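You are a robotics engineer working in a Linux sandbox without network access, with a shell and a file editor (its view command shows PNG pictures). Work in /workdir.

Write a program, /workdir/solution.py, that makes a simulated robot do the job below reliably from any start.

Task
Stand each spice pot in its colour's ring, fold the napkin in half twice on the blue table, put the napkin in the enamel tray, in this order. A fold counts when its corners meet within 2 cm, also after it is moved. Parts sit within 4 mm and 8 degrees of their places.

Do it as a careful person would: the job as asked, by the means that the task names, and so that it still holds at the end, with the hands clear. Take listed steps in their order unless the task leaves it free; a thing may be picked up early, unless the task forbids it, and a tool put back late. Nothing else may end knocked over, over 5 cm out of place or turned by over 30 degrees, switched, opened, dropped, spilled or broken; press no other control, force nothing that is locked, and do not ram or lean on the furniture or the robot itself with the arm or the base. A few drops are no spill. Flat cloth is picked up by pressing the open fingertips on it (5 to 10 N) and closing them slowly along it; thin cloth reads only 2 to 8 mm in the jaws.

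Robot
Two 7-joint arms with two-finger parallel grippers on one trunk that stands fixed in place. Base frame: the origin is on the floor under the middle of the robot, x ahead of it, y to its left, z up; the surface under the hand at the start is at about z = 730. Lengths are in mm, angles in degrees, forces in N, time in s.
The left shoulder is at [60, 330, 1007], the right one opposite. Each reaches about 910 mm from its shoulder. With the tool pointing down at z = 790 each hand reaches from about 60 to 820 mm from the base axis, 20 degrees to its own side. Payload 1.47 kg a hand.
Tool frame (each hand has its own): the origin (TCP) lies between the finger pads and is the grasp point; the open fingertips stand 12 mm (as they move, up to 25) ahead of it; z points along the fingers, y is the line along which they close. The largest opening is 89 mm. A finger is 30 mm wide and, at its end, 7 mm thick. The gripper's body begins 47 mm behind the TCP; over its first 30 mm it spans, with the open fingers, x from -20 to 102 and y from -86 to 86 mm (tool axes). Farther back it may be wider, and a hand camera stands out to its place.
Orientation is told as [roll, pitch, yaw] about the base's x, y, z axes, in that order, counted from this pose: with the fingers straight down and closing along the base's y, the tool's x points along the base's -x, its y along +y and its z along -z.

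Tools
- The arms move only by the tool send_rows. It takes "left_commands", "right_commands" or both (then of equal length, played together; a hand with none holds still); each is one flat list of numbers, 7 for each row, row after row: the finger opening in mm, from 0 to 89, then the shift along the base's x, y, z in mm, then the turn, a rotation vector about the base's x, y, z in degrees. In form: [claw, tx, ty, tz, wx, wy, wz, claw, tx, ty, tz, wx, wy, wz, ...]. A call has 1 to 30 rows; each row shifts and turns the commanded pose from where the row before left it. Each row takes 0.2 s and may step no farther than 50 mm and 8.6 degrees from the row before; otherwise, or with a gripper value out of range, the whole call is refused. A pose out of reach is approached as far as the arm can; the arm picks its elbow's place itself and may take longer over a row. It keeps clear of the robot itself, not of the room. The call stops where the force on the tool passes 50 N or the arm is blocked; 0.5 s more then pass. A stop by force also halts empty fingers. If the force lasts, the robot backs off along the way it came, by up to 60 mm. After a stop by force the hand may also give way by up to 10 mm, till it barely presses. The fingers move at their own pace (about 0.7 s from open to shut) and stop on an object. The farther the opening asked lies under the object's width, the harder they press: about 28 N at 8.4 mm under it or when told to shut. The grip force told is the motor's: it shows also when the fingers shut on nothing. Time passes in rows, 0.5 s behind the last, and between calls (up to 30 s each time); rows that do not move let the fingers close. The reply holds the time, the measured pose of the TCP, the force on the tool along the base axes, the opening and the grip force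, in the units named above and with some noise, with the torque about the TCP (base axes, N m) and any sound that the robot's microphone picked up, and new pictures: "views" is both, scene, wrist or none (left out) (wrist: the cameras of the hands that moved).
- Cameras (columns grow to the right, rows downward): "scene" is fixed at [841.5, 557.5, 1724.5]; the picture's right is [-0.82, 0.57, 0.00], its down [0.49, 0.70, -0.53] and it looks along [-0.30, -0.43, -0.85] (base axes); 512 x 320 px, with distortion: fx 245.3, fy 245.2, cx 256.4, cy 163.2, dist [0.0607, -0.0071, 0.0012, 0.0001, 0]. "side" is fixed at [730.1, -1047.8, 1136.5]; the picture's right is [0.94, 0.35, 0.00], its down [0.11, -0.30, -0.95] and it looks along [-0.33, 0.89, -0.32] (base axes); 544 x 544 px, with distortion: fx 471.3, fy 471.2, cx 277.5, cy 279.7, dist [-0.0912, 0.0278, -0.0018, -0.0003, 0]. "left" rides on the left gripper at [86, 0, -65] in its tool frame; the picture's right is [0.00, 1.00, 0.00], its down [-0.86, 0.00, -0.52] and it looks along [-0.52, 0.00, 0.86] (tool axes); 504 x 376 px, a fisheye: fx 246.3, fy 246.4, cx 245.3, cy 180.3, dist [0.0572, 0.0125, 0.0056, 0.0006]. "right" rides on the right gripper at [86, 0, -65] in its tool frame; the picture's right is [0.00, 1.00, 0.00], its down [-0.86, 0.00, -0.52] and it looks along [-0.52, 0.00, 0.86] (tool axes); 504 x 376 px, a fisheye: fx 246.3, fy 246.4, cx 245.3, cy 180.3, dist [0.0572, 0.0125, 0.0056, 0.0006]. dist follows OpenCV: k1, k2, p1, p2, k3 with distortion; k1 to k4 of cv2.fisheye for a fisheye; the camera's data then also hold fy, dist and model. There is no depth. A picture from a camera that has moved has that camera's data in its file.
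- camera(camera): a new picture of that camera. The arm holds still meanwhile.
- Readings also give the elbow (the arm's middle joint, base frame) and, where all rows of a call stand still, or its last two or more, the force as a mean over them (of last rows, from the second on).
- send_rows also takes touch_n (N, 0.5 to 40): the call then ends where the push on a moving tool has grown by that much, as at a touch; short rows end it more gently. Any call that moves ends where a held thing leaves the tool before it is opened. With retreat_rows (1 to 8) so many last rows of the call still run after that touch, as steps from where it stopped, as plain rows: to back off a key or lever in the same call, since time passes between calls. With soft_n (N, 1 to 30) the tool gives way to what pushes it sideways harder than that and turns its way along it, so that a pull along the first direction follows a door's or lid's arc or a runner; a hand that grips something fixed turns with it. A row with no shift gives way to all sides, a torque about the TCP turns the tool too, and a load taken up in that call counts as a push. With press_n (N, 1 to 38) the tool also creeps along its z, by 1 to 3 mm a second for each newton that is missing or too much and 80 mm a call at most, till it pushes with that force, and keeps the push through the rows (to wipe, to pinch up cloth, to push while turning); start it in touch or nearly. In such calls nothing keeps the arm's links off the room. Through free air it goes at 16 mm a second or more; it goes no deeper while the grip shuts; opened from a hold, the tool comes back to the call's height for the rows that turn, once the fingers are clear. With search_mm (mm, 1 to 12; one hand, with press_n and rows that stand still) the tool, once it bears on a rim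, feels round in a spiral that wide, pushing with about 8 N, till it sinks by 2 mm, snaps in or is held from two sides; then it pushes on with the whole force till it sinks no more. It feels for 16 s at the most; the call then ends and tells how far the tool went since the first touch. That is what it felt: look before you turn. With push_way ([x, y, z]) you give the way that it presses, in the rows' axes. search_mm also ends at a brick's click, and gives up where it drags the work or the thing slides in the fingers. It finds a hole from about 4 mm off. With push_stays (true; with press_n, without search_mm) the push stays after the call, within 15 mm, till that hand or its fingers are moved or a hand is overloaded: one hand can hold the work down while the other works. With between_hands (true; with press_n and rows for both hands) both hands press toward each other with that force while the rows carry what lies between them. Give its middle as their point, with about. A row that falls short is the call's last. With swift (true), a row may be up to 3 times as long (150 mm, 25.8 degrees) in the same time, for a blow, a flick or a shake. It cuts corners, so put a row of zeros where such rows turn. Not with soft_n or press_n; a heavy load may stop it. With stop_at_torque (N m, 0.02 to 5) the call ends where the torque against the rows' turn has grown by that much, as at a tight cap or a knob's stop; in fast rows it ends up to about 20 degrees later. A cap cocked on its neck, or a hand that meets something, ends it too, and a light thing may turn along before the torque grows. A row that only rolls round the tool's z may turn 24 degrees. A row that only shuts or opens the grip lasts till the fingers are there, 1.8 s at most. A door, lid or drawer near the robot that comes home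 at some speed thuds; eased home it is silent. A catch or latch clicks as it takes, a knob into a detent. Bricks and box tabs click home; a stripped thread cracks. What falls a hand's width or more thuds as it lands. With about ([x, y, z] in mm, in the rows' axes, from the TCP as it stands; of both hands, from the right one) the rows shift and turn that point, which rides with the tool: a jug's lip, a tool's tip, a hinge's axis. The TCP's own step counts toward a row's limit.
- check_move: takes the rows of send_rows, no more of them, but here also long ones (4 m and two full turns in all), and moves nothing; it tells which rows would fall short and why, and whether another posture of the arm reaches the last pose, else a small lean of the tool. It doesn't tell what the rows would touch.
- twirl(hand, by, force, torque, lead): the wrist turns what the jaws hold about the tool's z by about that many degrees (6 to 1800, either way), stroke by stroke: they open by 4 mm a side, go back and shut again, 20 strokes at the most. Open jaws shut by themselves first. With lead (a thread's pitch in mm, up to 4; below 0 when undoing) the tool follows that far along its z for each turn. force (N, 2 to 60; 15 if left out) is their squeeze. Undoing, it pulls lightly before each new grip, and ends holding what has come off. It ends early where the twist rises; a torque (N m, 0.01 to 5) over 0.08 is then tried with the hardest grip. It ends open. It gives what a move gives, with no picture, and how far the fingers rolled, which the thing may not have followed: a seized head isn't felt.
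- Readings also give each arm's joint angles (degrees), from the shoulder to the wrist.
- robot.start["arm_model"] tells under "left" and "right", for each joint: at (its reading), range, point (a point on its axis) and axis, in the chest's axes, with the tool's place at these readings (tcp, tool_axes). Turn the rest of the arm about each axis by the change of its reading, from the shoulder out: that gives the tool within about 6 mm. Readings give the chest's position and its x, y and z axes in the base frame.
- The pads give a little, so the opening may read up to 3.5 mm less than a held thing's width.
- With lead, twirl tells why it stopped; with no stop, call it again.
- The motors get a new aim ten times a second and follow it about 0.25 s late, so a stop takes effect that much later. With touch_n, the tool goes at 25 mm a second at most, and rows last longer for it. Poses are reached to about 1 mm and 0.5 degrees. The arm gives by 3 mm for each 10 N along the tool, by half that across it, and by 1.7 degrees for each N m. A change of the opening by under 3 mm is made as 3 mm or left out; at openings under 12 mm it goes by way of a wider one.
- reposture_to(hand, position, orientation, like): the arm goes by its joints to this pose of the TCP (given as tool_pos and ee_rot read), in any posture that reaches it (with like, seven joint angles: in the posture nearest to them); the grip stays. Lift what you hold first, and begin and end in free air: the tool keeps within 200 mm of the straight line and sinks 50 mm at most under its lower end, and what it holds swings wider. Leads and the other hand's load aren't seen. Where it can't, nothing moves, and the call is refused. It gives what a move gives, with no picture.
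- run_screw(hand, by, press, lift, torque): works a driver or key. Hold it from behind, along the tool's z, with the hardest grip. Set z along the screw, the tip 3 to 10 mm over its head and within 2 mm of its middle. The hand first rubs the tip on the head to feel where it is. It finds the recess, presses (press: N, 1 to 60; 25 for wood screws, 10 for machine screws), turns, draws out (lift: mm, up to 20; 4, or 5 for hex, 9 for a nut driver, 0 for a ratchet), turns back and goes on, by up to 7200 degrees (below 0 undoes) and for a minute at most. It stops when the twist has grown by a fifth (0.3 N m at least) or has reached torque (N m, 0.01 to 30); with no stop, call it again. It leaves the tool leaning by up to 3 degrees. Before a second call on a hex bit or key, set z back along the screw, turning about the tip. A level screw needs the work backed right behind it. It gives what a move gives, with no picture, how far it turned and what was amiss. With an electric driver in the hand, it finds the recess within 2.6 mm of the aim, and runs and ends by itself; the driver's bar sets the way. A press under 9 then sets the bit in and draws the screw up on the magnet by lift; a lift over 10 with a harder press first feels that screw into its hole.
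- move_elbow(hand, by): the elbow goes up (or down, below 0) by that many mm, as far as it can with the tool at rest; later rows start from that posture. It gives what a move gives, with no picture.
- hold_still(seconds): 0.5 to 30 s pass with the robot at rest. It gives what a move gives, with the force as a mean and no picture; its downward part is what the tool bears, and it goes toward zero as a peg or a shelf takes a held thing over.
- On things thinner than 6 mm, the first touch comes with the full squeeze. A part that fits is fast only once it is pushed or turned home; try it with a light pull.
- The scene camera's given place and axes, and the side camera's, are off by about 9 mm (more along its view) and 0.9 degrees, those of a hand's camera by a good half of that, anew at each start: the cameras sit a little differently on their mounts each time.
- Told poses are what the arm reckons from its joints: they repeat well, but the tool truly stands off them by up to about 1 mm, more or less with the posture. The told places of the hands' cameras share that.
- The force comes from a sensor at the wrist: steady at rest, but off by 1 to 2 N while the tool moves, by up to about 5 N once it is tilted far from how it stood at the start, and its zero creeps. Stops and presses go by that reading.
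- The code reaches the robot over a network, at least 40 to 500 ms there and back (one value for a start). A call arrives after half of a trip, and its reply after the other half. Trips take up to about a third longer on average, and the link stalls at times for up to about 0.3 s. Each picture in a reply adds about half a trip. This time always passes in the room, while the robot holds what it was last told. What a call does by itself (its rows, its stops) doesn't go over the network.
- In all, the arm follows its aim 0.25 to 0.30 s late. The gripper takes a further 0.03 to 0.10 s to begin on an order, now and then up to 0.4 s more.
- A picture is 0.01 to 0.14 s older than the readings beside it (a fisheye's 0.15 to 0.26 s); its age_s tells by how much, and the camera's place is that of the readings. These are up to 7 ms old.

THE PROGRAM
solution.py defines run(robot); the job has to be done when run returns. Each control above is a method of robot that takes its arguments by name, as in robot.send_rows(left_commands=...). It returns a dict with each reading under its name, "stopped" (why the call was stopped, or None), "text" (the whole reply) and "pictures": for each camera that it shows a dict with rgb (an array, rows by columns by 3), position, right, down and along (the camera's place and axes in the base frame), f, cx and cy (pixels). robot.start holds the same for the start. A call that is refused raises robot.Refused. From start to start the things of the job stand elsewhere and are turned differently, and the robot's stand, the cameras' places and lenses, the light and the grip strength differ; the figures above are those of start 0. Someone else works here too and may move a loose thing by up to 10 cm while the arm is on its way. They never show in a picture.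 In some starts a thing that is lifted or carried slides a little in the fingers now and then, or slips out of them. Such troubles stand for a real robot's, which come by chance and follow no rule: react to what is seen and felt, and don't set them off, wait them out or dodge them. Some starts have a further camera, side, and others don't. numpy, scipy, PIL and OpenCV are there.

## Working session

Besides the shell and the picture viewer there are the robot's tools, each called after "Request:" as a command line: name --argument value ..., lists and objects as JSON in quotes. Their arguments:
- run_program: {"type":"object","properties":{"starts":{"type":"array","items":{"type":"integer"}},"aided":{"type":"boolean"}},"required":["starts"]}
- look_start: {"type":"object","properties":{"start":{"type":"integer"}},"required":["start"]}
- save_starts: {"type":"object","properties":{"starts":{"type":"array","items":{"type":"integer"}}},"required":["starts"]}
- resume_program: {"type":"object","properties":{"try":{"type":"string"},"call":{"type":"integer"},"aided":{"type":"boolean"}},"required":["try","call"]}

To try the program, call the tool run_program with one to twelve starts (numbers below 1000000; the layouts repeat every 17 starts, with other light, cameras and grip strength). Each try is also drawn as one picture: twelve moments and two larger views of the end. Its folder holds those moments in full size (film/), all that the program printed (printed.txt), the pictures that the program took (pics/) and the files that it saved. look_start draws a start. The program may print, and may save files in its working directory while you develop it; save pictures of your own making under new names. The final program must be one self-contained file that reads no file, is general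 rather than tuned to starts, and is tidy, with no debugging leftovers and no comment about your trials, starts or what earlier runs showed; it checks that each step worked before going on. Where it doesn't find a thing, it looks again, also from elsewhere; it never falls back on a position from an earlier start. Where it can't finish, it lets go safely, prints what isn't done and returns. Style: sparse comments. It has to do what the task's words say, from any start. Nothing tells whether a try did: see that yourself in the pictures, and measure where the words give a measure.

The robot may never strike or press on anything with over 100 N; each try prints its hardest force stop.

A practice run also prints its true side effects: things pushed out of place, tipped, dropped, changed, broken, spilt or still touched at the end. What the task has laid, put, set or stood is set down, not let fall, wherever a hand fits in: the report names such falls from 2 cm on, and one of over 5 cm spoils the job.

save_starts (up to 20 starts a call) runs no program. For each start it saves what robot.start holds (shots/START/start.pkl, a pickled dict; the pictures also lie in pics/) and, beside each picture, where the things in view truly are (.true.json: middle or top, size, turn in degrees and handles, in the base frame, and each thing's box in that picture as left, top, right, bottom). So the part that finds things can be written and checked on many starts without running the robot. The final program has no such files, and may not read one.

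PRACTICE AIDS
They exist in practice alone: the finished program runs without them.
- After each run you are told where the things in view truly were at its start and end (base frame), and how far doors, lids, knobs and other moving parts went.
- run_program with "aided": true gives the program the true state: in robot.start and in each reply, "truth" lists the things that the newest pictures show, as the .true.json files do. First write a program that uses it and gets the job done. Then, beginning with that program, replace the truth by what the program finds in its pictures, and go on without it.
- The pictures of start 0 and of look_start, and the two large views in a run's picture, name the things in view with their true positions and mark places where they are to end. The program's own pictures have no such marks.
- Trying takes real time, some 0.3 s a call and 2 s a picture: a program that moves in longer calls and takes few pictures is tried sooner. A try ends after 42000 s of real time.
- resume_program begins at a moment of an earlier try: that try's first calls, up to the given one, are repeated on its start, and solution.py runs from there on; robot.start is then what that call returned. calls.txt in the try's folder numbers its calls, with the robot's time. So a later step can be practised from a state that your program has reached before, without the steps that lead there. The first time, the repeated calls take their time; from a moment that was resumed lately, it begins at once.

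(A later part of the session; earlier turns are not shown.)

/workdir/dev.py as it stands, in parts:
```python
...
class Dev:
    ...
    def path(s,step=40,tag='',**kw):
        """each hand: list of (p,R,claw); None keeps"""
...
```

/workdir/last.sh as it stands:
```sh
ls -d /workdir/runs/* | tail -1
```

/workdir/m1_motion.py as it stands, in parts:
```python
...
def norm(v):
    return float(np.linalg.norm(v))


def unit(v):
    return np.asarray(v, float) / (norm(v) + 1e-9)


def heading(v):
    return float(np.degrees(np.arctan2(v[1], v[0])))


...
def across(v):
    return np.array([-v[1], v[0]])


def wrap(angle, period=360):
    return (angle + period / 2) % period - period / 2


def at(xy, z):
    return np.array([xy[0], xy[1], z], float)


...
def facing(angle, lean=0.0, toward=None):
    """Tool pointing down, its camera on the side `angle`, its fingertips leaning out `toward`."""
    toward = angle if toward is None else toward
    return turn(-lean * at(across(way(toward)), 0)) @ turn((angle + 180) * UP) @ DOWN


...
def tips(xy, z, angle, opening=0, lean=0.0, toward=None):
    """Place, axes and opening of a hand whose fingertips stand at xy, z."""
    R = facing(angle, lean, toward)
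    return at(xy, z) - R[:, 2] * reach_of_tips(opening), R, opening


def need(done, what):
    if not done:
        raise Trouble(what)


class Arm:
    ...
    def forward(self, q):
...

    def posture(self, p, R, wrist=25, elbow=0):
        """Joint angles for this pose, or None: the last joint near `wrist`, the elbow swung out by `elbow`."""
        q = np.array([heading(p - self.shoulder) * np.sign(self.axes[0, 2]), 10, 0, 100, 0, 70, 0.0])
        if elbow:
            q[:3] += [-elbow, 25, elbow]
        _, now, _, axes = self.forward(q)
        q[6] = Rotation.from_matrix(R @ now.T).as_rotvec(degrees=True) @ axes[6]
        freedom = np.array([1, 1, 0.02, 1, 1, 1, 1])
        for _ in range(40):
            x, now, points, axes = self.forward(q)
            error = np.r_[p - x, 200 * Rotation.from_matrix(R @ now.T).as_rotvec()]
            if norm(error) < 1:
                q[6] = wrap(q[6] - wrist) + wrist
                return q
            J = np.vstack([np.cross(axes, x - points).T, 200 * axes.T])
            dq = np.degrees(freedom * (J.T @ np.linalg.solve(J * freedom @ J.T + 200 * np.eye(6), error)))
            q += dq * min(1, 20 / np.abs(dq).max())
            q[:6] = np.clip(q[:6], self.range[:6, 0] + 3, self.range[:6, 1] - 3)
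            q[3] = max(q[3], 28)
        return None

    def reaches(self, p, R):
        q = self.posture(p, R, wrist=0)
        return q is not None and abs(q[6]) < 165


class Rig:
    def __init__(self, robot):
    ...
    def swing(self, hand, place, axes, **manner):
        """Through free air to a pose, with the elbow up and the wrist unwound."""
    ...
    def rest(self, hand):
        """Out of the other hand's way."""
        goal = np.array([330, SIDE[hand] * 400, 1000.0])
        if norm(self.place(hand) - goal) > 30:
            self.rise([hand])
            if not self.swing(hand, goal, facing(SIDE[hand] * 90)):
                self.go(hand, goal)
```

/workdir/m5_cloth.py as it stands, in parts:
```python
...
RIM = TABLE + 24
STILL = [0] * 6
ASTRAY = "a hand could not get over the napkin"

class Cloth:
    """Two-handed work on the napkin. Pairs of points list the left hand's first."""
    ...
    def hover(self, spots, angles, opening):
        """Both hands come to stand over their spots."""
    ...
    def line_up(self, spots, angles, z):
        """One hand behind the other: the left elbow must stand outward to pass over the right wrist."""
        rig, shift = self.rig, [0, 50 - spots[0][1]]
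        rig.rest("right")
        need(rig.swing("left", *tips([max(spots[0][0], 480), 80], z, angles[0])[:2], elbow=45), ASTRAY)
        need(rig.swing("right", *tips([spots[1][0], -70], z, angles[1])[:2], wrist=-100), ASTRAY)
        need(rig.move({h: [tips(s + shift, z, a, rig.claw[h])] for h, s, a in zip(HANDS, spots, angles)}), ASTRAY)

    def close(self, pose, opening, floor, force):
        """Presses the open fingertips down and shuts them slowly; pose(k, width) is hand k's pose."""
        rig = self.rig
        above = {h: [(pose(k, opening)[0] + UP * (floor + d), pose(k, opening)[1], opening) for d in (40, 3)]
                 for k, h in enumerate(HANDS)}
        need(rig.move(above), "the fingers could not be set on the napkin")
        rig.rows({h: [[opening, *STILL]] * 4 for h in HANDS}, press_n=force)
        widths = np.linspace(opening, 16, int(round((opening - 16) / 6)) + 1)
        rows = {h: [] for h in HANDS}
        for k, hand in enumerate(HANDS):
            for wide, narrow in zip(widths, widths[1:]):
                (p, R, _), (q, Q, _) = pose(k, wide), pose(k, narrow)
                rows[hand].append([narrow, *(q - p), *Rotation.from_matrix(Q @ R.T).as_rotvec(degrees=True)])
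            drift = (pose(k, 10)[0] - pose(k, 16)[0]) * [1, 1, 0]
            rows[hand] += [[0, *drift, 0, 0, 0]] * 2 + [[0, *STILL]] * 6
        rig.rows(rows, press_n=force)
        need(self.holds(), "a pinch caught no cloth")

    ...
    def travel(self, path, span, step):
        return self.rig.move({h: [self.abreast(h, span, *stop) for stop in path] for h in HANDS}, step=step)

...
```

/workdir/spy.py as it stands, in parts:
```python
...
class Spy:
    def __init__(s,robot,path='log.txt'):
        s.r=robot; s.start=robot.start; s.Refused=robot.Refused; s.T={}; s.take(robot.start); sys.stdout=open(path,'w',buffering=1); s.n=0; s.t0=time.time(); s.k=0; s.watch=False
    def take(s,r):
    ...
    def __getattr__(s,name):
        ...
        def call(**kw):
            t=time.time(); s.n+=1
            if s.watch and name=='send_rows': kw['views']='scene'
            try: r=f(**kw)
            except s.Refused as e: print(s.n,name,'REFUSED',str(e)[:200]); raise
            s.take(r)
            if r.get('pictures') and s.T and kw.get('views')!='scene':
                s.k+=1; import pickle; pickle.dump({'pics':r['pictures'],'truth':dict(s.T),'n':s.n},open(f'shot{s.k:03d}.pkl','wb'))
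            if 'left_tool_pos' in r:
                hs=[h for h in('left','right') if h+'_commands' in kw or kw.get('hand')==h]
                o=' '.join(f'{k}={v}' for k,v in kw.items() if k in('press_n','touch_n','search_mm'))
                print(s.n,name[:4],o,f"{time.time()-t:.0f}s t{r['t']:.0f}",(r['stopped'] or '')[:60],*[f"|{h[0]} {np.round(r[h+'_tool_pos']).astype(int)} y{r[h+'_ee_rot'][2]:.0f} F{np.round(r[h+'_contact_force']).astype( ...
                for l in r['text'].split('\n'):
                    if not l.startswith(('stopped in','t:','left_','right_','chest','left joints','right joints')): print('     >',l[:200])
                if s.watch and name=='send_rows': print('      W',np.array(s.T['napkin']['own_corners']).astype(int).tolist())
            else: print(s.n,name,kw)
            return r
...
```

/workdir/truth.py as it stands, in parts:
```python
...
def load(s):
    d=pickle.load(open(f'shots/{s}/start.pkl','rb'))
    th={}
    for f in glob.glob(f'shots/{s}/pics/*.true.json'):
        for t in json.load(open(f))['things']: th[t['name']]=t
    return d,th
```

```bash
cd /workdir && for d in runs/07[2-4]*; do echo == $d; grep -E "NAP|##|REF|stopp|>|Troub" $d/log.txt | cut -c1-170; tail -3 $d/printed.txt; done
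```

```text
== runs/072_start12
   NAP ironed #1 [[329, 205, 731], [665, 207, 731], [676, -128, 732], [340, -133, 731]] 1.0 737.0 d [336, 335, 336, 338, 480, 470]
8 send touch_n=2 5s t152 stopped in row 4 (left hand): the force on the tool changed  |l [587 199 803] y-88 F[ 0 -1  0] gap2.0 g20 |r [ 597 -121  802] y92 F[0 1 0] gap2.0
15 send  4s t169 stopped in row 3 (left hand): the held thing left the tool;  |l [365 196 815] y-88 F[0 0 0] gap78.8 g0 |r [ 375 -122  815] y92 F[0 0 0] gap77.9 g0
   NAP fold1 #21 [[320, 206, 731], [323, 198, 742], [326, -130, 734], [339, -131, 731]] 0.52 749.0 d [13, 328, 13, 337, 336, 329]
   ## offs fold1 #21 [[3, -8, 11], [-13, 1, 3]] max 338
   NAP ironed #29 [[320, 205, 731], [324, 198, 741], [326, -130, 734], [339, -131, 731]] 0.52 749.0 d [12, 328, 13, 336, 335, 329]
42 send  6s t233 stopped in row 3 (left hand): the held thing left the tool;  |l [484 -90 824] y-177 F[0 0 0] gap76.3 g0 |r [343 -98 824] y3 F[-1 -1  0] gap77.6 g0
   NAP fold2 #48 [[332, -149, 736], [336, -151, 731], [327, -130, 731], [340, -129, 731]] 0.27 759.0 d [6, 22, 13, 22, 20, 22]
   ## offs fold2 #48 [[-8, -20, 5], [-4, -22, 0], [-13, -1, 0]] max 23
== runs/073_start2
   NAP ironed #1 [[243, 174, 731], [579, 173, 731], [587, -163, 731], [252, -166, 731]] 1.0 737.0 d [336, 336, 335, 340, 481, 471]
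8 send touch_n=2 6s t147 stopped in row 3 (left hand): the force on the tool changed  |l [500 162 803] y-89 F[ 0 -2  0] gap2.4 g8 |r [ 507 -153  803] y92 F[0 1 0] gap2.4 
15 send  3s t164 stopped in row 3 (left hand): the held thing left the tool;  |l [280 162 815] y-88 F[ 0 -1  0] gap77.5 g0 |r [ 288 -152  816] y92 F[0 0 0] gap77.5 g0
   NAP fold1 #21 [[236, 164, 731], [235, 166, 740], [232, -153, 743], [267, -169, 731]] 0.53 747.0 d [9, 319, 40, 334, 317, 336]
   ## offs fold1 #21 [[-1, 2, 9], [-35, 16, 12]] max 337
   NAP ironed #29 [[236, 166, 731], [235, 170, 739], [234, -153, 743], [268, -169, 731]] 0.53 747.0 d [9, 323, 39, 336, 319, 340]
     > left hand out of reach, approached as far as the arm can: row 1 (row 1: joint 1 at its end (1 is at the shoulder); short by 6.0 mm and 0.0 degrees)
     > left hand out of reach, approached as far as the arm can: row 1 (row 1: joint 1 at its end (1 is at the shoulder); short by 10.0 mm and 0.0 degrees)
     > left hand out of reach, approached as far as the arm can: row 1 (row 1: joint 1 at its end (1 is at the shoulder); short by 2.0 mm and 0.0 degrees)
     > left hand out of reach, approached as far as the arm can: row 1 (row 1: joint 1 at its end (1 is at the shoulder); short by 30.0 mm and 0.0 degrees)
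   NAP fold2 #48 [[345, 17, 738], [248, -157, 749], [234, -151, 744], [268, -167, 731]] 0.28 766.0 d [199, 16, 39, 199, 201, 28]
   ## offs fold2 #48 [[77, 184, 7], [-20, 10, 18], [-34, 16, 13]] max 201
== runs/074_start7
   NAP ironed #1 [[275, 346, 731], [614, 343, 731], [620, 9, 731], [285, 9, 731]] 1.0 737.0 d [339, 334, 335, 337, 482, 468]
7 send  5s t161 stopped in row 3 (left hand): the held thing left the tool;  |l [535 330 803] y-89 F[0 0 0] gap0.0 g23 |r [541  20 802] y91 F[-1  0  0] gap2.0 g28
  File "lib", line 299, in carry
  File "lib", line 69, in need
spy.Trouble: the napkin slipped from the fingers
```

```bash
cd /workdir && head -32 runs/073_start2/log.txt | cut -c1-170; sed -n '60,90p' runs/073_start2/log.txt | cut -c1-190; head -16 runs/074_start7/log.txt | cut -c1-170
```

```text
1 camera {'camera': 'scene'}
   NAP ironed #1 [[243, 174, 731], [579, 173, 731], [587, -163, 731], [252, -166, 731]] 1.0 737.0 d [336, 336, 335, 340, 481, 471]
2 send  1s t134  |l [554 162 879] y-89 F[0 0 0] gap23.6 g0 |r [ 559 -156  879] y91 F[0 0 0] gap24.0 g0
      W [[243, 174, 731], [579, 173, 731], [587, -163, 731], [252, -166, 731]]
3 send  2s t137  |l [563 161 863] y-88 F[0 0 1] gap54.5 g0 |r [ 570 -151  863] y92 F[0 0 0] gap55.2 g0
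      W [[243, 174, 731], [579, 173, 731], [587, -163, 731], [252, -166, 731]]
4 send  2s t138  |l [564 161 757] y-88 F[0 0 1] gap54.5 g0 |r [ 571 -152  757] y92 F[0 0 1] gap55.2 g0
      W [[243, 174, 731], [579, 173, 731], [587, -163, 731], [252, -166, 731]]
5 send press_n=9 3s t140  |l [564 161 752] y-88 F[-2  1 10] gap55.5 g2 |r [ 572 -152  752] y92 F[-2 -1 10] gap56.4 g2
      W [[243, 174, 731], [580, 172, 731], [587, -163, 731], [252, -166, 731]]
6 send press_n=9 13s t144  |l [542 159 756] y-89 F[1 0 9] gap2.4 g8 |r [ 550 -152  756] y91 F[2 0 9] gap2.4 g6
      W [[243, 168, 731], [541, 169, 731], [549, -160, 733], [270, -173, 731]]
7 send  7s t146  |l [500 161 803] y-89 F[ 0 -2  0] gap2.4 g8 |r [ 508 -152  803] y92 F[0 1 0] gap2.4 g6
      W [[243, 168, 731], [501, 171, 779], [508, -160, 781], [270, -173, 731]]
8 send touch_n=2 6s t147 stopped in row 3 (left hand): the force on the tool changed  |l [500 162 803] y-89 F[ 0 -2  0] gap2.4 g8 |r [ 507 -153  803] y92 F[0 1 0] gap2.4 
      W [[243, 168, 731], [500, 172, 779], [507, -162, 781], [270, -173, 731]]
9 send  12s t150  |l [295 162 785] y-89 F[ 0 -1  0] gap2.4 g8 |r [ 304 -151  785] y91 F[0 1 1] gap2.4 g7
      W [[243, 168, 731], [295, 172, 760], [304, -159, 763], [269, -173, 731]]
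10 send  6s t152  |l [274 161 761] y-89 F[0 0 0] gap2.4 g8 |r [ 282 -150  761] y92 F[0 0 0] gap2.4 g6
      W [[241, 167, 731], [274, 171, 736], [282, -159, 739], [269, -168, 731]]
11 send  6s t154  |l [262 160 762] y-88 F[-1  0  0] gap24.4 g0 |r [ 270 -152  761] y92 F[0 0 0] gap23.6 g0
      W [[239, 166, 731], [252, 166, 749], [278, -156, 738], [268, -168, 731]]
12 send  5s t156  |l [307 162 761] y-88 F[0 0 0] gap24.4 g0 |r [ 316 -150  762] y92 F[0 0 1] gap23.6 g0
      W [[239, 166, 731], [243, 166, 744], [245, -158, 744], [268, -169, 731]]
13 send press_n=8 4s t158  |l [308 161 757] y-88 F[-2  0 11] gap24.8 g1 |r [ 316 -150  757] y92 F[-1 -2 10] gap24.0 g1
      W [[240, 166, 731], [246, 166, 745], [242, -155, 742], [268, -169, 731]]
14 send press_n=8 15s t162  |l [283 160 747] y-88 F[1 0 9] gap79.2 g3 |r [ 291 -151  748] y92 F[0 0 8] gap78.8 g2
      W [[236, 164, 730], [233, 164, 731], [233, -153, 743], [268, -169, 731]]
15 send  3s t164 stopped in row 3 (left hand): the held thing left the tool;  |l [280 162 815] y-88 F[ 0 -1  0] gap77.5 g0 |r [ 288 -152  816] y92 F[0 0 0] gap77.5 g0
      W [[236, 164, 731], [235, 166, 740], [232, -153, 743], [267, -169, 731]]
16 send  1s t165  |r [ 288 -152  880] y92 F[0 0 1] gap77.5 g0
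17 repo  1s t167  |r [ 330 -400 1000] y90 F[0 0 0] gap77.5 g0 q[-15 -40   0 146   0  74  75] e-292
33 send press_n=9 6s t201  |l [391 167 752] y-174 F[-4  2 11] gap56.4 g3 |r [249 156 753] y6 F[-2 -2 11] gap56.0 g2
      W [[236, 166, 731], [234, 170, 736], [234, -153, 743], [268, -169, 731]]
34 send press_n=9 20s t205  |l [394 143 756] y-175 F[-1  1  9] gap2.4 g8 |r [253 134 756] y5 F[0 2 8] gap2.4 g9
      W [[244, 136, 730], [241, 132, 733], [235, -151, 743], [269, -167, 731]]
35 send  9s t207  |l [391 109 806] y-174 F[0 0 0] gap1.6 g7 |r [250  91 802] y5 F[0 0 0] gap2.4 g9
      W [[258, 166, 731], [238, 90, 780], [235, -151, 743], [269, -167, 731]]
36 send  14s t210  |l [ 399 -100  789] y-174 F[0 0 0] gap1.6 g7 |r [ 258 -113  789] y6 F[0 0 1] gap2.4 g9
      W [[335, 35, 731], [245, -114, 766], [235, -151, 743], [269, -167, 731]]
37 send  8s t212  |l [ 400 -121  764] y-174 F[0 0 1] gap1.6 g7 |r [ 260 -136  764] y6 F[0 0 1] gap2.4 g8
      W [[343, 17, 737], [248, -137, 742], [235, -151, 745], [269, -167, 731]]
38 send  7s t214  |l [ 401 -122  764] y-174 F[0 0 0] gap12.0 g0 |r [ 261 -140  764] y6 F[0 0 0] gap12.4 g0
     > left hand out of reach, approached as far as the arm can: row 1 (row 1: joint 1 at its end (1 is at the shoulder); short by 6.0 mm and 0.0 degrees)
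      W [[345, 17, 739], [247, -136, 739], [234, -151, 745], [268, -167, 731]]
39 send  5s t215  |l [ 401 -123  774] y-174 F[0 0 0] gap24.0 g0 |r [ 261 -144  783] y6 F[0 0 0] gap24.4 g0
     > left hand out of reach, approached as far as the arm can: row 1 (row 1: joint 1 at its end (1 is at the shoulder); short by 10.0 mm and 0.0 degrees)
      W [[345, 17, 739], [248, -156, 749], [234, -151, 744], [268, -167, 731]]
40 send press_n=8 4s t217  |l [ 402 -123  760] y-174 F[0 0 1] gap24.0 g0 |r [ 261 -144  770] y6 F[0 0 0] gap24.4 g0
      W [[344, 17, 739], [248, -156, 749], [234, -151, 744], [268, -167, 731]]
41 send press_n=8 6s t219  |l [ 403 -123  759] y-174 F[0 0 0] gap30.0 g0 |r [ 261 -148  767] y6 F[0 0 1] gap30.4 g0
     > left hand out of reach, approached as far as the arm can: row 1 (row 1: joint 1 at its end (1 is at the shoulder); short by 2.0 mm and 0.0 degrees)
      W [[345, 17, 738], [249, -156, 749], [234, -151, 744], [268, -167, 731]]
42 send  4s t220  |l [ 403 -123  840] y-174 F[0 0 0] gap77.5 g0 |r [ 261 -147  846] y6 F[0 0 0] gap77.5 g0
      W [[345, 17, 738], [248, -157, 749], [234, -151, 744], [268, -167, 731]]
43 send  1s t222  |r [ 261 -147  881] y6 F[0 0 1] gap77.5 g0
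44 repo  4s t227  |r [ 330 -400  999] y90 F[0 0 0] gap77.5 g0 q[-16 -40   1 146   1  74  75] e-289
45 send  1s t228  |l [ 403 -123  849] y-174 F[0 0 0] gap77.5 g0
     > left hand out of reach, approached as far as the arm can: row 1 (row 1: joint 1 at its end (1 is at the shoulder); short by 30.0 mm and 0.0 degrees)
46 send  1s t229  |l [ 403 -123  849] y-174 F[0 0 0] gap87.6 g0
47 repo  2s t233  |l [ 479  -82 1060] y-180 F[0 0 0] gap87.6 g0 q[45 24 -1 71  0 86 45] e214
48 camera {'camera': 'left'}
   NAP fold2 #48 [[345, 17, 738], [248, -157, 749], [234, -151, 744], [268, -167, 731]] 0.28 766.0 d [199, 16, 39, 199, 201, 28]
1 camera {'camera': 'scene'}
   NAP ironed #1 [[275, 346, 731], [614, 343, 731], [620, 9, 731], [285, 9, 731]] 1.0 737.0 d [339, 334, 335, 337, 482, 468]
2 send  1s t150  |l [589 334 879] y-89 F[0 0 0] gap24.4 g0 |r [595  19 878] y91 F[-1  0  0] gap24.4 g0
      W [[275, 346, 731], [614, 343, 731], [620, 9, 731], [285, 9, 731]]
3 send  2s t152  |l [598 330 863] y-89 F[0 0 0] gap55.6 g0 |r [603  21 865] y91 F[0 0 0] gap55.6 g0
      W [[275, 346, 731], [614, 343, 731], [620, 9, 731], [285, 9, 731]]
4 send  3s t154  |l [598 332 758] y-89 F[0 0 0] gap55.2 g0 |r [604  21 757] y91 F[0 0 0] gap55.2 g0
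      W [[275, 346, 731], [614, 343, 731], [621, 10, 731], [285, 9, 731]]
5 send press_n=9 4s t156  |l [599 331 753] y-89 F[-2  1 10] gap56.4 g2 |r [606  22 753] y91 F[-1 -1  8] gap56.0 g2
      W [[275, 346, 731], [615, 342, 731], [620, 9, 731], [285, 9, 731]]
6 send press_n=9 13s t159  |l [577 330 756] y-89 F[2 0 8] gap7.2 g4 |r [583  23 757] y91 F[1 0 9] gap7.2 g4
      W [[279, 349, 731], [579, 338, 732], [586, 12, 731], [286, 10, 731]]
7 send  5s t161 stopped in row 3 (left hand): the held thing left the tool;  |l [535 330 803] y-89 F[0 0 0] gap0.0 g23 |r [541  20 802] y91 F[-1  0  0] gap2.0 g28
      W [[282, 350, 731], [613, 309, 732], [540, 14, 775], [283, 10, 731]]
```

```bash
cd /workdir && python3 - <<'E'
import pickle,numpy as np
s=pickle.load(open('shots/0/start.pkl','rb'))
for h in('left','right'):
    m=s['arm_model'][h]; print(h,m['range']); print(np.round(m['point']).tolist()); print(np.round(m['axis'],2).tolist(),m['at'])
E
sed -i "s/ if name!='send_rows' else '') for h in hs\])/ if name!='send_rows' or s.joints else '') for h in hs])/; s/s.watch=False$/s.watch=False; s.joints=False/" spy.py; grep -c "s.joints" spy.py; sed -n '44,60p' runs/073_start2/log.txt | cut -c1-200; cat runs/073_start2/calls.txt | tail -30 | cut -c1-150
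```

```text
left [[-175.0, 175.0], [-116.0, 118.0], [-175.0, 175.0], [-3.0, 181.0], [-175.0, 175.0], [-95.0, 178.0], [-175.0, 175.0]]
[[60.0, 330.0, 0.0], [60.0, 330.0, 0.0], [25.0, 360.0, 289.0], [71.0, 336.0, 297.0], [376.0, 172.0, 239.0], [376.0, 172.0, 239.0], [442.0, 135.0, 142.0]]
[[0.0, 0.0, -1.0], [0.65, 0.76, 0.0], [0.12, -0.1, -0.99], [0.47, 0.88, -0.03], [-0.81, 0.45, 0.38], [0.48, 0.88, -0.0], [0.0, -0.0, 1.0]] [40.21, -9.09, -12.37, 121.14, -2.08, 67.8, -151.31]
right [[-175.0, 175.0], [-116.0, 118.0], [-175.0, 175.0], [-3.0, 181.0], [-175.0, 175.0], [-95.0, 178.0], [-175.0, 175.0]]
[[60.0, -330.0, 0.0], [60.0, -330.0, 0.0], [28.0, -491.0, 242.0], [71.0, -468.0, 263.0], [353.0, -264.0, 305.0], [353.0, -264.0, 305.0], [410.0, -214.0, 208.0]]
[[0.0, 0.0, 1.0], [-0.98, 0.19, 0.0], [-0.11, -0.55, 0.83], [-0.58, 0.71, 0.4], [0.75, 0.65, -0.09], [-0.66, 0.75, -0.0], [0.0, -0.0, -1.0]] [78.79, -34.13, -45.29, 120.87, -23.63, 85.06, -138.94]
2
      W [[236, 164, 731], [235, 166, 740], [232, -153, 743], [267, -169, 731]]
26 send  3s t187  |l [389 159 762] y-174 F[0 0 0] gap24.4 g0 |r [252 144 761] y5 F[0 0 0] gap23.6 g0
      W [[236, 164, 731], [234, 167, 737], [232, -153, 743], [267, -169, 731]]
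27 send press_n=12 8s t189  |l [391 156 756] y-175 F[-1 -2 11] gap25.2 g1 |r [252 146 757] y5 F[-1 -2 12] gap24.0 g1
      W [[237, 166, 730], [234, 169, 734], [233, -153, 743], [267, -169, 731]]
28 send press_n=12 11s t194  |l [391 156 755] y-175 F[-1 -2 12] gap25.2 g1 |r [252 146 757] y5 F[-1 -2 11] gap24.0 g0
      W [[237, 166, 730], [234, 169, 734], [233, -153, 743], [267, -169, 731]]
29 send  5s t195  |l [390 158 841] y-175 F[0 0 0] gap24.0 g0 |r [251 144 841] y5 F[0 0 0] gap23.6 g0
      W [[236, 166, 731], [235, 170, 739], [234, -153, 743], [268, -169, 731]]
   NAP ironed #29 [[236, 166, 731], [235, 170, 739], [234, -153, 743], [268, -169, 731]] 0.53 747.0 d [9, 323, 39, 336, 319, 340]
30 send  2s t196  |l [389 158 880] y-175 F[0 0 0] gap24.0 g0 |r [251 144 880] y5 F[0 0 0] gap23.6 g0
      W [[236, 166, 731], [235, 170, 739], [234, -153, 743], [268, -169, 731]]
31 send  1s t198  |l [390 167 862] y-174 F[0 0 0] gap54.8 g0 |r [249 153 863] y6 F[0 0 0] gap54.8 g0
      W [[236, 166, 731], [235, 170, 739], [234, -153, 743], [268, -169, 731]]
32 send  2s t200  |l [390 168 757] y-174 F[0 0 0] gap54.8 g0 |r [249 155 757] y6 F[0 0 0] gap54.8 g0
      W [[236, 166, 731], [235, 170, 739], [234, -153, 743], [268, -169, 731]]
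33 send press_n=9 6s t201  |l [391 167 752] y-174 F[-4  2 11] gap56.4 g3 |r [249 156 753] y6 F[-2 -2 11] gap56.0 g2
80 169.9 s send_rows
81 172.6 s reposture_to
82 172.9 s camera
83 174.9 s reposture_to
84 180.0 s reposture_to
85 181.5 s send_rows
86 184.5 s send_rows
87 186.9 s send_rows
88 189.4 s send_rows
89 193.6 s send_rows
90 195.1 s send_rows
91 196.3 s send_rows
92 198.0 s send_rows
93 199.6 s send_rows
94 201.4 s send_rows
95 205.1 s send_rows
96 206.8 s send_rows
97 210.1 s send_rows
98 211.8 s send_rows
99 213.5 s send_rows
100 215.2 s send_rows
101 217.0 s send_rows
102 218.7 s send_rows
103 220.4 s send_rows
104 221.5 s send_rows
105 226.8 s reposture_to
106 227.8 s send_rows
107 229.2 s send_rows
108 232.8 s reposture_to
109 233.0 s camera
```

```bash
cd /workdir && python3 - <<'E'
s=open('m1_motion.py').read()
old=s[s.index("    def posture(self"):s.index("    def reaches(self")]
new='''    def posture(self, p, R, wrist=25, elbow=0):
        """Joint angles for this pose, or None: the last joint near `wrist`, the elbow `elbow` mm out to the left."""
        out = p - self.shoulder
        side = at(across(unit(out[:2])), 0)
        q = np.array([heading(out) * np.sign(self.axes[0, 2]), 10, 0, 100, 0, 70, 0.0])
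        if elbow:
            q[:3] += [-60, 25, 60]
        _, now, _, axes = self.forward(q)
        q[6] = Rotation.from_matrix(R @ now.T).as_rotvec(degrees=True) @ axes[6]
        for _ in range(40):
            x, now, points, axes = self.forward(q)
            if elbow:
                off, slope = elbow - (points[3] - self.shoulder) @ side, np.cross(axes[:3], points[3] - points[:3]) @ side
            else:
                off, slope = -200 * np.radians(q[2]), [0, 0, 200]
            error = np.r_[p - x, 200 * Rotation.from_matrix(R @ now.T).as_rotvec(), off]
            if norm(error) < 1:
                q[6] = wrap(q[6] - wrist) + wrist
                return q
            J = np.vstack([np.cross(axes, x - points).T, 200 * axes.T, np.r_[slope, 0, 0, 0, 0]])
            dq = np.degrees(J.T @ np.linalg.solve(J @ J.T + 200 * np.eye(7), error))
            q += dq * min(1, 20 / np.abs(dq).max())
            q[:6] = np.clip(q[:6], self.range[:6, 0] + 3, self.range[:6, 1] - 3)
            q[3] = max(q[3], 28)
        return None

'''
open('m1_motion.py','w').write(s.replace(old,new))
E
cat > t6.py <<'E'
from spy import *
import pickle
s=pickle.load(open('shots/0/start.pkl','rb')); A=Arm(s['arm_model']['left'],s)
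for xy in([390,170],[430,346],[480,210],[400,-130],[400,0]):
    for e in(0,100,160,220):
        p,R,_=tips(xy,840,0); q=A.posture(p,R,elbow=e); print(xy,e,q, None if q is None else A.forward(q)[2][3])
E
python3 t6.py
```

```text
[390, 170] 0 [ 25.9 -10.7  -0.  146.7   0.   43.9  25.9] [  57.5  331.3 1304.6]
[390, 170] 100 [-91.5  22.3 117.6 145.5 -26.7  48.4  46.4] [ 104.   419.9 1287.3]
[390, 170] 160 [-80.2  34.3 107.8 144.1 -40.7  55.4  57.1] [ 134.9  471.3 1258. ]
[390, 170] 220 [-73.   49.6 104.1 142.3 -53.7  66.4  66.7] [ 171.4  520.5 1206.7]
[430, 346] 0 [ -2.5 -10.1  -0.  146.1   0.   44.1  -2.5] [  60.   330.1 1304.6]
[430, 346] 100 [-118.2   22.   116.   144.8  -26.7   48.4   18.1] [  59.7  430.2 1287.3]
[430, 346] 160 [-107.3   34.2  106.8  143.4  -40.8   55.4   28.8] [  62.5  490.2 1257.9]
[430, 346] 220 [-100.6   49.4  103.7  141.7  -53.7   66.5   38.3] [  70.5  550.4 1206.9]
[480, 210] 0 [ 15.9   2.1  -0.  132.7   0.   45.2  15.9] [ 120.6  312.8 1297.9]
[480, 210] 100 [-66.6  20.6  84.8 131.5 -27.3  49.9  36.3] [ 150.6  408.  1279.6]
[480, 210] 160 [-67.4  34.6  88.7 129.9 -42.3  57.5  47.1] [ 172.5  464.3 1247.6]
[480, 210] 220 [-66.5  51.9  93.3 128.1 -56.8  69.8  56.6] [ 199.   518.9 1190.3]
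[400, -130] 0 [ 53.5  25.3  -0.  100.6   0.   54.   53.5] [ 162.5  191.4 1249.6]
[400, -130] 100 [ 12.6  35.8  50.   99.  -31.1  60.1  73.3] [ 245.1  247.7 1224.9]
[400, -130] 160 [  0.7  51.   71.   97.  -51.1  70.8  84.1] [ 297.7  277.5 1178.1]
[400, -130] 220 None None
[400, 0] 0 [ 44.1   8.4  -0.  124.7   0.   46.9  44.1] [ 128.   264.1 1289.1]
[400, 0] 100 [-22.2  22.9  70.  123.4 -27.8  51.8  64.3] [ 199.5  333.9 1269.8]
[400, 0] 160 [-28.8  37.   80.6 121.8 -43.5  59.7  75.1] [ 245.4  373.  1235.8]
[400, 0] 220 [-30.6  55.6  89.7 119.9 -59.5  73.4  84.6] [ 294.9  408.  1172.1]
```

```bash
cd /workdir && python3 - <<'E'
s=open('m5_cloth.py').read()
old=s[s.index("        rig, shift = self.rig, [0, 50 - spots[0][1]]"):s.index("    def close(self")]
new='''        rig = self.rig
        rig.rest("right")
        need(rig.swing("left", *tips(spots[0], z, angles[0])[:2], elbow=ELBOW), ASTRAY)
        need(rig.swing("right", *tips([spots[1][0], min(spots[1][1] - 200, -100)], z, angles[1])[:2], wrist=-100), ASTRAY)

'''
s=s.replace(old,new).replace('STILL = [0] * 6','STILL = [0] * 6\nELBOW = 140')
open('m5_cloth.py','w').write(s)
E
cat > solution.py <<'E'
import sys; sys.path.insert(0,'/workdir')
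from spy import *
def run(robot):
    S=Spy(robot); g=Rig(S); cl=Cloth(g); S.joints=True
    for near,yc in((250,0),(285,175),(335,40),(250,100)):
        print('## case',near,yc)
        try:
            g.rest('right'); g.swing('left',at([480,100],1060),facing(0))
            sp=[np.array([near+154,yc+155.]),np.array([near+12,yc+155.])]
            cl.hover(sp,[0,180],55); m=np.mean(sp,0)
            for dy,z in((0,790),(-30,790),(-100,850),(-200,850),(-290,790),(-250,790),(-320,790),(-320,870)):
                cl.travel([(m+[0,dy],z,0)],142,25)
        except Trouble as e: print('## trouble',e)
E
```

```text
(no output)
```

Request:
run_program --starts '[5]' --aided true

```text
start 5: the program ran to its end; ended at 125 s after 52 calls; force stops 0; side effects: none; picture: runs/075_start5/film.png
truly, at the start (base frame, mm): spice stand middle [548.0, -306.0, 743.0], turned -89.0 degrees; salt pot middle [447.0, -472.0, 758.0], turned 93.0 degrees; pepper pot middle [526.0, -462.0, 758.0], turned -37.0 degrees; chilli pot middle [431.0, -278.0, 758.0], turned -115.0 degrees; turmeric pot middle [618.0, -467.0, 758.0], turned 65.0 degrees; coriander pot middle [743.0, -465.0, 758.0], turned -32.0 degrees; cumin pot middle [463.0, -546.0, 758.0], turned -77.0 degrees; ginger pot middle [567.0, -519.0, 758.0], turned -179.0 degrees; cloves pot middle [350.0, -302.0, 758.0], turned 116.0 degrees; napkin middle [679.0, 411.0, 749.0], its own corners [[565.0, 458.0, 735.0], [634.0, 261.0, 735.0], [787.0, 335.0, 735.0], [718.0, 545.0, 735.0]], 39% lying open; blue table top [640.0, 45.0, 730.0], turned -90.0 degrees; linen tray top [681.0, 411.0, 734.0], turned -64.0 degrees; folded teal t-shirt middle [778.0, -262.0, 761.0], turned -89.0 degrees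; folded teal t-shirt middle [789.0, -269.0, 740.0], turned -91.0 degrees
truly, at the end (base frame, mm): spice stand middle [548.0, -306.0, 743.0], turned -89.0 degrees; salt pot middle [447.0, -472.0, 758.0], turned 93.0 degrees; pepper pot middle [526.0, -462.0, 758.0], turned -37.0 degrees; chilli pot middle [431.0, -278.0, 758.0], turned -115.0 degrees; turmeric pot middle [618.0, -467.0, 758.0], turned 65.0 degrees; coriander pot middle [743.0, -465.0, 758.0], turned -32.0 degrees; cumin pot middle [463.0, -546.0, 758.0], turned -77.0 degrees; ginger pot middle [567.0, -519.0, 758.0], turned -179.0 degrees; cloves pot middle [350.0, -302.0, 758.0], turned 116.0 degrees; napkin middle [679.0, 411.0, 749.0], its own corners [[565.0, 458.0, 735.0], [634.0, 261.0, 735.0], [787.0, 335.0, 735.0], [718.0, 545.0, 735.0]], 39% lying open; blue table top [640.0, 45.0, 730.0], turned -90.0 degrees; linen tray top [681.0, 411.0, 734.0], turned -64.0 degrees; yellow t-shirt middle [730.0, 53.0, 763.0], its own corners (two of the hem, then the upper outer ends) [[677.0, -26.0, 732.0], [657.0, 149.0, 735.0], [725.0, 120.0, 731.0], [733.0, 31.0, 731.0]], the middle of its top edge [747.0, 117.0, 732.0], 18% lying open; folded teal t-shirt middle [778.0, -262.0, 761.0], turned -89.0 degrees
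```

```bash
cd /workdir && sed -E 's/ F\[[^]]*\] gap[0-9.]* g[0-9]*//g; s/ +/ /g' $(./last.sh)/log.txt | cut -c1-200
```

```text
## case 250 0
1 repo 3s t5 |r [ 330 -400 1000] y90 q[-15 -40 0 146 0 74 75] e-290
2 repo 3s t10 |l [ 480 101 1060] y-180 q[ 27 0 2 102 0 79 29] e305
3 repo 2s t12 |l [404 155 894] y180 q[-79 31 110 139 -34 58 54] e453
4 repo 3s t17 |r [ 262 -100 895] y0 q[ 49 -27 -1 155 -1 52 -131] e-396
5 send 2s t20 |l [403 155 863] y180 q[-75 28 104 141 -35 52 54] e439 |r [262 154 863] y0 q[ 57 17 11 113 -4 50 -110] e-210
6 send 2s t22 |l [404 155 815] y180 q[-63 24 88 144 -36 42 54] e412 |r [261 155 814] y0 q[ 58 22 10 115 -6 43 -108] e-190
7 send 1s t23 |l [405 125 814] y-180 q[-52 23 82 140 -35 42 57] e394 |r [263 125 815] y-0 q[ 56 18 11 121 -5 41 -110] e-209
8 send 1s t25 |l [403 54 876] y180 q[-45 21 87 130 -27 52 59] e370 |r [261 55 875] y-0 q[ 51 1 11 133 0 47 -118] e-281
9 send 1s t26 |l [404 -44 875] y-180 q[-13 30 67 114 -33 58 71] e320 |r [262 -45 875] y-0 q[ 48 -16 7 149 3 46 -127] e-347
10 send 2s t28 |l [ 404 -135 814] y180 q[ 11 45 53 99 -42 58 79] e246 |r [ 262 -135 815] y0 q[ 46 -20 -2 166 -1 35 -136] e-369
11 send 1s t29 |l [405 -95 815] y180 q[ 3 41 56 107 -42 56 78] e275 |r [262 -95 815] y-0 q[ 48 -14 1 160 0 34 -131] e-344
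12 send 1s t30 |l [ 404 -165 814] y-180 q[ 16 48 51 91 -42 61 80] e223 |r [ 262 -166 816] y-0 q[ 43 -26 -5 170 -3 36 -138] e-389
13 send 1s t32 |l [ 403 -165 896] y180 q[ 14 43 56 88 -37 70 77] e233 |r [ 262 -164 895] y0 q[ 43 -39 -4 162 -3 56 -138] e-430
## case 285 175
14 repo 4s t37 |r [ 330 -400 1000] y90 q[-15 -40 1 146 0 74 75] e-290
15 repo 2s t40 |l [ 480 100 1060] y180 q[ 24 0 4 102 0 78 28] e305
16 repo 3s t43 |l [439 329 895] y-180 q[-109 31 113 140 -34 58 27] e474
17 repo 4s t48 |r [ 297 -100 895] y0 q[ 44 -22 0 151 0 51 -136] e-371
18 send 2s t51 |l [439 330 862] y180 q[-98 41 102 141 -47 60 36] e518 |r [295 329 861] y-0 q[ 65 53 10 56 -8 69 -106] e-85
19 send 1s t52 |l [439 331 815] y180 q[-92 43 91 143 -56 54 41] e529 |r [298 329 816] y-0 q[ 65 58 9 55 -9 67 -106] e-76
20 send 1s t54 |l [439 301 815] y180 q[-87 41 91 142 -55 54 44] e518 |r [297 300 815] y-0 q[ 63 50 10 68 -8 62 -106] e-96
21 send 1s t56 |l [439 229 874] y180 q[-82 40 102 138 -45 61 49] e500 |r [296 230 875] y0 q[ 58 32 12 89 -8 60 -109] e-155
22 send 1s t57 |l [440 131 875] y-180 q[-60 33 93 131 -40 57 58] e439 |r [297 130 876] y-0 q[ 51 15 13 114 -4 52 -114] e-224
23 send 1s t59 |l [439 40 815] y180 q[-28 38 70 123 -46 52 69] e378 |r [297 40 815] y-0 q[ 46 9 11 134 -3 37 -120] e-254
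24 send 1s t60 |l [439 80 815] y180 q[-37 35 73 128 -46 50 66] e397 |r [297 80 814] y0 q[ 48 14 12 127 -4 39 -117] e-232
25 send 1s t61 |l [439 10 815] y-180 q[-21 39 67 119 -46 54 72] e356 |r [296 9 816] y-0 q[ 44 4 11 140 -1 35 -124] e-272
26 send 1s t63 |l [440 10 896] y-180 q[-29 33 78 116 -37 62 66] e367 |r [298 11 894] y-0 q[ 43 -5 12 135 1 50 -125] e-304
## case 335 40
27 repo 3s t68 |r [ 330 -400 1000] y90 q[-15 -40 1 146 0 74 75] e-290
28 repo 2s t70 |l [ 480 100 1061] y180 q[ 24 0 5 101 0 79 29] e305
29 repo 2s t72 |l [489 195 895] y-180 q[-66 28 90 126 -34 58 43] e435
30 repo 4s t78 |r [347 -99 895] y0 q[ 41 -14 -2 144 -1 50 -140] e-344
31 send 2s t80 |l [489 195 862] y-180 q[-61 29 82 128 -36 54 44] e433 |r [347 194 862] y-0 q[ 54 30 9 94 -5 56 -115] e-169
32 send 1s t82 |l [489 195 815] y180 q[-52 31 72 130 -42 48 47] e432 |r [347 195 816] y-0 q[ 54 35 9 95 -6 51 -114] e-156
33 send 1s t83 |l [489 165 816] y-180 q[-47 33 70 127 -42 49 51] e422 |r [347 166 814] y0 q[ 52 30 9 102 -6 48 -116] e-173
34 send 1s t85 |l [490 96 875] y-180 q[-39 31 75 118 -36 58 55] e394 |r [346 94 874] y-0 q[ 46 14 10 116 -3 50 -122] e-235
35 send 1s t86 |l [489 -6 875] y-180 q[-16 38 65 105 -39 63 64] e339 |r [347 -5 875] y-0 q[ 40 0 8 133 1 46 -132] e-290
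36 send 1s t88 |l [489 -95 815] y-180 q[ 4 51 55 91 -46 63 71] e271 |r [348 -96 815] y0 q[ 36 -2 4 148 0 35 -141] e-304
37 send 1s t90 |l [489 -56 815] y180 q[ -3 47 57 99 -45 60 69] e299 |r [347 -56 815] y-0 q[ 38 2 6 144 0 35 -136] e-288
38 send 2s t92 |l [ 488 -125 815] y-180 q[ 10 54 54 84 -46 66 72] e246 |r [ 347 -122 816] y0 q[ 34 -6 2 152 0 34 -145] e-316
39 send 2s t94 |l [ 490 -125 895] y-180 q[ 9 49 58 79 -42 74 69] e250 |r [ 346 -126 894] y-0 q[ 34 -17 2 147 0 50 -145] e-349
## case 250 100
40 repo 4s t99 |r [ 330 -400 1000] y90 q[-16 -40 1 146 1 74 75] e-290
41 repo 2s t101 |l [ 480 100 1060] y180 q[ 23 0 5 102 0 78 28] e306
42 repo 3s t104 |l [404 254 895] y180 q[-104 34 120 145 -35 59 40] e481
43 repo 4s t109 |r [ 262 -100 894] y0 q[ 51 -27 -2 155 -1 52 -130] e-399
44 send 2s t113 |l [404 255 862] y-180 q[-97 36 111 147 -42 56 44] e492 |r [262 255 864] y-0 q[ 63 35 11 86 -7 60 -105] e-139
45 send 2s t115 |l [404 256 815] y-180 q[-90 30 99 149 -45 45 46] e469 |r [262 255 814] y-0 q[ 62 39 11 88 -8 54 -104] e-127
46 send 1s t116 |l [404 225 815] y-180 q[-82 28 96 148 -42 44 48] e454 |r [262 225 816] y0 q[ 61 33 11 97 -8 50 -105] e-147
47 send 1s t118 |l [404 154 876] y180 q[-78 28 107 140 -34 54 53] e442 |r [262 154 875] y-0 q[ 55 17 13 112 -5 52 -109] e-214
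48 send 1s t119 |l [404 56 874] y-180 q[-45 18 86 131 -23 50 56] e359 |r [262 55 874] y0 q[ 50 1 12 133 0 47 -117] e-281
49 send 1s t121 |l [404 -35 814] y180 q[ -7 32 57 118 -37 49 72] e307 |r [262 -34 816] y0 q[ 47 -5 9 151 1 34 -125] e-306
50 send 1s t122 |l [404 6 815] y-180 q[-16 28 61 125 -35 46 68] e330 |r [263 5 814] y0 q[ 48 1 11 144 -1 35 -121] e-281
51 send 1s t124 |l [404 -65 816] y-180 q[ -1 35 55 113 -37 51 74] e290 |r [261 -65 815] y0 q[ 45 -10 8 156 2 34 -129] e-323
52 send 1s t125 |l [405 -65 895] y-180 q[ -6 28 63 110 -30 60 70] e301 |r [262 -66 896] y0 q[ 49 -22 3 151 2 51 -129] e-373
```

```bash
cd /workdir && cat cam.py lat.py truth.py mont.py | head -170; python3 - <<'E'
import pickle,numpy as np
s=pickle.load(open('shots/0/start.pkl','rb'))
print(s.keys()); print({k:(v if k!='rgb' else v.shape) for k,v in s['pictures']['right'].items()})
E
ls shots/0 shots/0/pics
```

```text
import numpy as np, cv2
def project(pic, P):
    P=np.asarray(P,float); d=P-np.asarray(pic['position'],float)
    x,y,z=d@np.asarray(pic['right']),d@np.asarray(pic['down']),d@np.asarray(pic['along'])
    k=pic['dist']
    if pic['model']=='fisheye':
        r=np.hypot(x,y)+1e-9; t=np.arctan2(r,z); t2=t*t
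        td=t*(1+t2*(k[0]+t2*(k[1]+t2*(k[2]+t2*k[3]))))
        u,v=td*x/r,td*y/r
    else:
        z=np.maximum(z,1e-3); a,b=x/z,y/z; r2=a*a+b*b
        g=1+r2*(k[0]+r2*(k[1]+r2*k[4]))
        u=a*g+2*k[2]*a*b+k[3]*(r2+2*a*a); v=b*g+k[2]*(r2+2*b*b)+2*k[3]*a*b
    return np.stack([pic['f']*u+pic['cx'],pic['fy']*v+pic['cy']],-1)
def ortho(pic,x0,x1,y0,y1,z,res=1.0):
    xs=np.arange(x1,x0,-res); ys=np.arange(y1,y0,-res)
    X,Y=np.meshgrid(xs,ys,indexing='ij')
    uv=project(pic,np.stack([X,Y,np.full_like(X,z)],-1)).astype(np.float32)
    return cv2.remap(pic['rgb'],uv[...,0],uv[...,1],cv2.INTER_CUBIC)
import json
from PIL import Image
def loadpic(f):
    f=f[:-4] if f.endswith('.png') else f
    p=json.load(open(f+'.json')); p['rgb']=np.array(Image.open(f+'.png').convert('RGB'))
    for k in('position','right','down','along','dist'): p[k]=np.array(p[k],float)
    return p
import numpy as np, cv2
from scipy import ndimage as ndi
from cam import *
def top_view(pic,x0,x1,y0,y1,z=731,res=1.0):
    X,Y=np.meshgrid(np.arange(x0,x1,res),np.arange(y0,y1,res),indexing='ij')
    uv=project(pic,np.stack([X,Y,np.full_like(X,z)],-1)).astype(np.float32)
    return cv2.remap(pic['rgb'].astype(np.float32),uv[...,0],uv[...,1],cv2.INTER_CUBIC).clip(0,255)
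def cloth_mask(im):
    L=np.log(cv2.GaussianBlur(im,(0,0),1.0)+6)
    rb=L[...,0]-L[...,2]; rg=L[...,0]-L[...,1]; gb=L[...,1]-L[...,2]
    red=(rg>0.4)&(gb<0.25)
    red=ndi.binary_opening(red,iterations=2)
    near=cv2.dilate(red.astype(np.uint8),cv2.getStructuringElement(cv2.MORPH_ELLIPSE,(33,33)))>0
    m=near&(rb>-0.08)&(im.sum(-1)>150)&(gb<0.25)
    m=ndi.binary_fill_holes(ndi.binary_opening(m,iterations=1))
    lab,n=ndi.label(m); k=1+np.argmax(ndi.sum(red,lab,range(1,n+1)))
    return lab==k,rg
def cells(mask,rg):
    w=mask.astype(np.float32); loc=cv2.GaussianBlur(rg*w,(0,0),12)/(cv2.GaussianBlur(w,(0,0),12)+1e-6)
    c=ndi.binary_opening(mask&(rg>0.85*loc),iterations=2)
    lab,n=ndi.label(c); out=[]
    for k,s in enumerate(ndi.find_objects(lab)):
        P=np.argwhere(lab[s]==k+1)+[s[0].start,s[1].start]
        if not 350<len(P)<1500: continue
        (cx,cy),(a,b),ang=cv2.minAreaRect(P.astype(np.float32))
        if min(a,b)<13 or max(a,b)>46: continue
        out.append((*P.mean(0),np.radians(ang),len(P)/((a+1)*(b+1)),len(P)))
    return np.array(out)
def lattice(C,pitch=40):
    P=C[:,:2]; best={}; used=set()
    for s in np.argsort(-C[:,3]):
        if s in used: continue
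        u=pitch*np.array([np.cos(C[s,2]),np.sin(C[s,2])]); G={(0,0):s}; B={(0,0):np.array([u,[-u[1],u[0]]])}; todo=[(0,0)]
        while todo:
            ij=todo.pop(0)
            for ax,sg in((0,1),(0,-1),(1,1),(1,-1)):
                nb=(ij[0]+sg*(ax==0),ij[1]+sg*(ax==1))
                if nb in G: continue
                d=np.linalg.norm(P-(P[G[ij]]+sg*B[ij][ax]),axis=1); k=int(d.argmin())
                if d[k]>11 or k in G.values(): continue
                G[nb]=k; b=B[ij].copy(); v=sg*(P[k]-P[G[ij]])+b[ax]; b[ax]=pitch*v/np.linalg.norm(v); B[nb]=b; todo.append(nb)
        used|=set(G.values())
        if len(G)>len(best): best=G
    return {ij:P[k] for ij,k in best.items()}
import json,pickle,glob
def load(s):
    d=pickle.load(open(f'shots/{s}/start.pkl','rb'))
    th={}
    for f in glob.glob(f'shots/{s}/pics/*.true.json'):
        for t in json.load(open(f))['things']: th[t['name']]=t
    return d,th
import sys, numpy as np, cv2
from PIL import Image
def mont(files,out,cols=3,scale=1.0,size=None):
    ims=[]
    for f in files:
        im=np.array(Image.open(f).convert('RGB')) if isinstance(f,str) else f
        if size: 
            k=min(size[0]/im.shape[1],size[1]/im.shape[0]); im=cv2.resize(im,None,fx=k,fy=k,interpolation=cv2.INTER_AREA if k<1 else cv2.INTER_CUBIC)
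        elif scale!=1: im=cv2.resize(im,None,fx=scale,fy=scale,interpolation=cv2.INTER_AREA if scale<1 else cv2.INTER_CUBIC)
        im=im.copy()
        if isinstance(f,str): cv2.putText(im,f.split('/')[-1][:-4],(4,14),0,0.45,(255,255,0),1)
        ims.append(im)
    H=max(i.shape[0] for i in ims); W=max(i.shape[1] for i in ims)
    rows=(len(ims)+cols-1)//cols
    o=np.zeros((rows*H,cols*W,3),np.uint8)
    for k,i in enumerate(ims): o[k//cols*H:k//cols*H+i.shape[0],k%cols*W:k%cols*W+i.shape[1]]=i
    Image.fromarray(o).save(out)
if __name__=='__main__':
    mont(sys.argv[3:],'/workdir/v/m.png',int(sys.argv[1]),size=(int(504*float(sys.argv[2])),int(376*float(sys.argv[2]))))
dict_keys(['stopped', 'text', 't', 'left_tool_pos', 'left_ee_rot', 'left_contact_force', 'left_wrist_torque', 'left_finger_gap', 'left_gripper_force', 'left_joint angles', 'left_elbow', 'right_tool_pos', 'right_ee_rot', 'right_contact_force', 'right_wrist_torque', 'right_finger_gap', 'right_gripper_force', 'right_joint angles', 'right_elbow', 'chest position', 'chest axes', 'pictures', 'arm_model'])
{'position': array([ 323.3, -213.7, 1130.3]), 'right': array([ 9.e-04,  1.e+00, -9.e-04]), 'down': array([ 8.560e-01, -3.000e-04,  5.171e-01]), 'along': array([ 0.5171, -0.0012, -0.856 ]), 'f': 246.3, 'cx': 245.3, 'cy': 180.3, 'fy': 246.4, 'dist': array([0.0572, 0.0125, 0.0056, 0.0006]), 'model': 'fisheye', 'age_s': 0.229, 'rgb': (376, 504, 3)}
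shots/0:
pics
start.pkl

shots/0/pics:
000_left.json
000_left.png
000_left.true.json
000_right.json
000_right.png
000_right.true.json
000_scene.json
000_scene.png
000_scene.true.json
000_side.json
000_side.png
000_side.true.json
```

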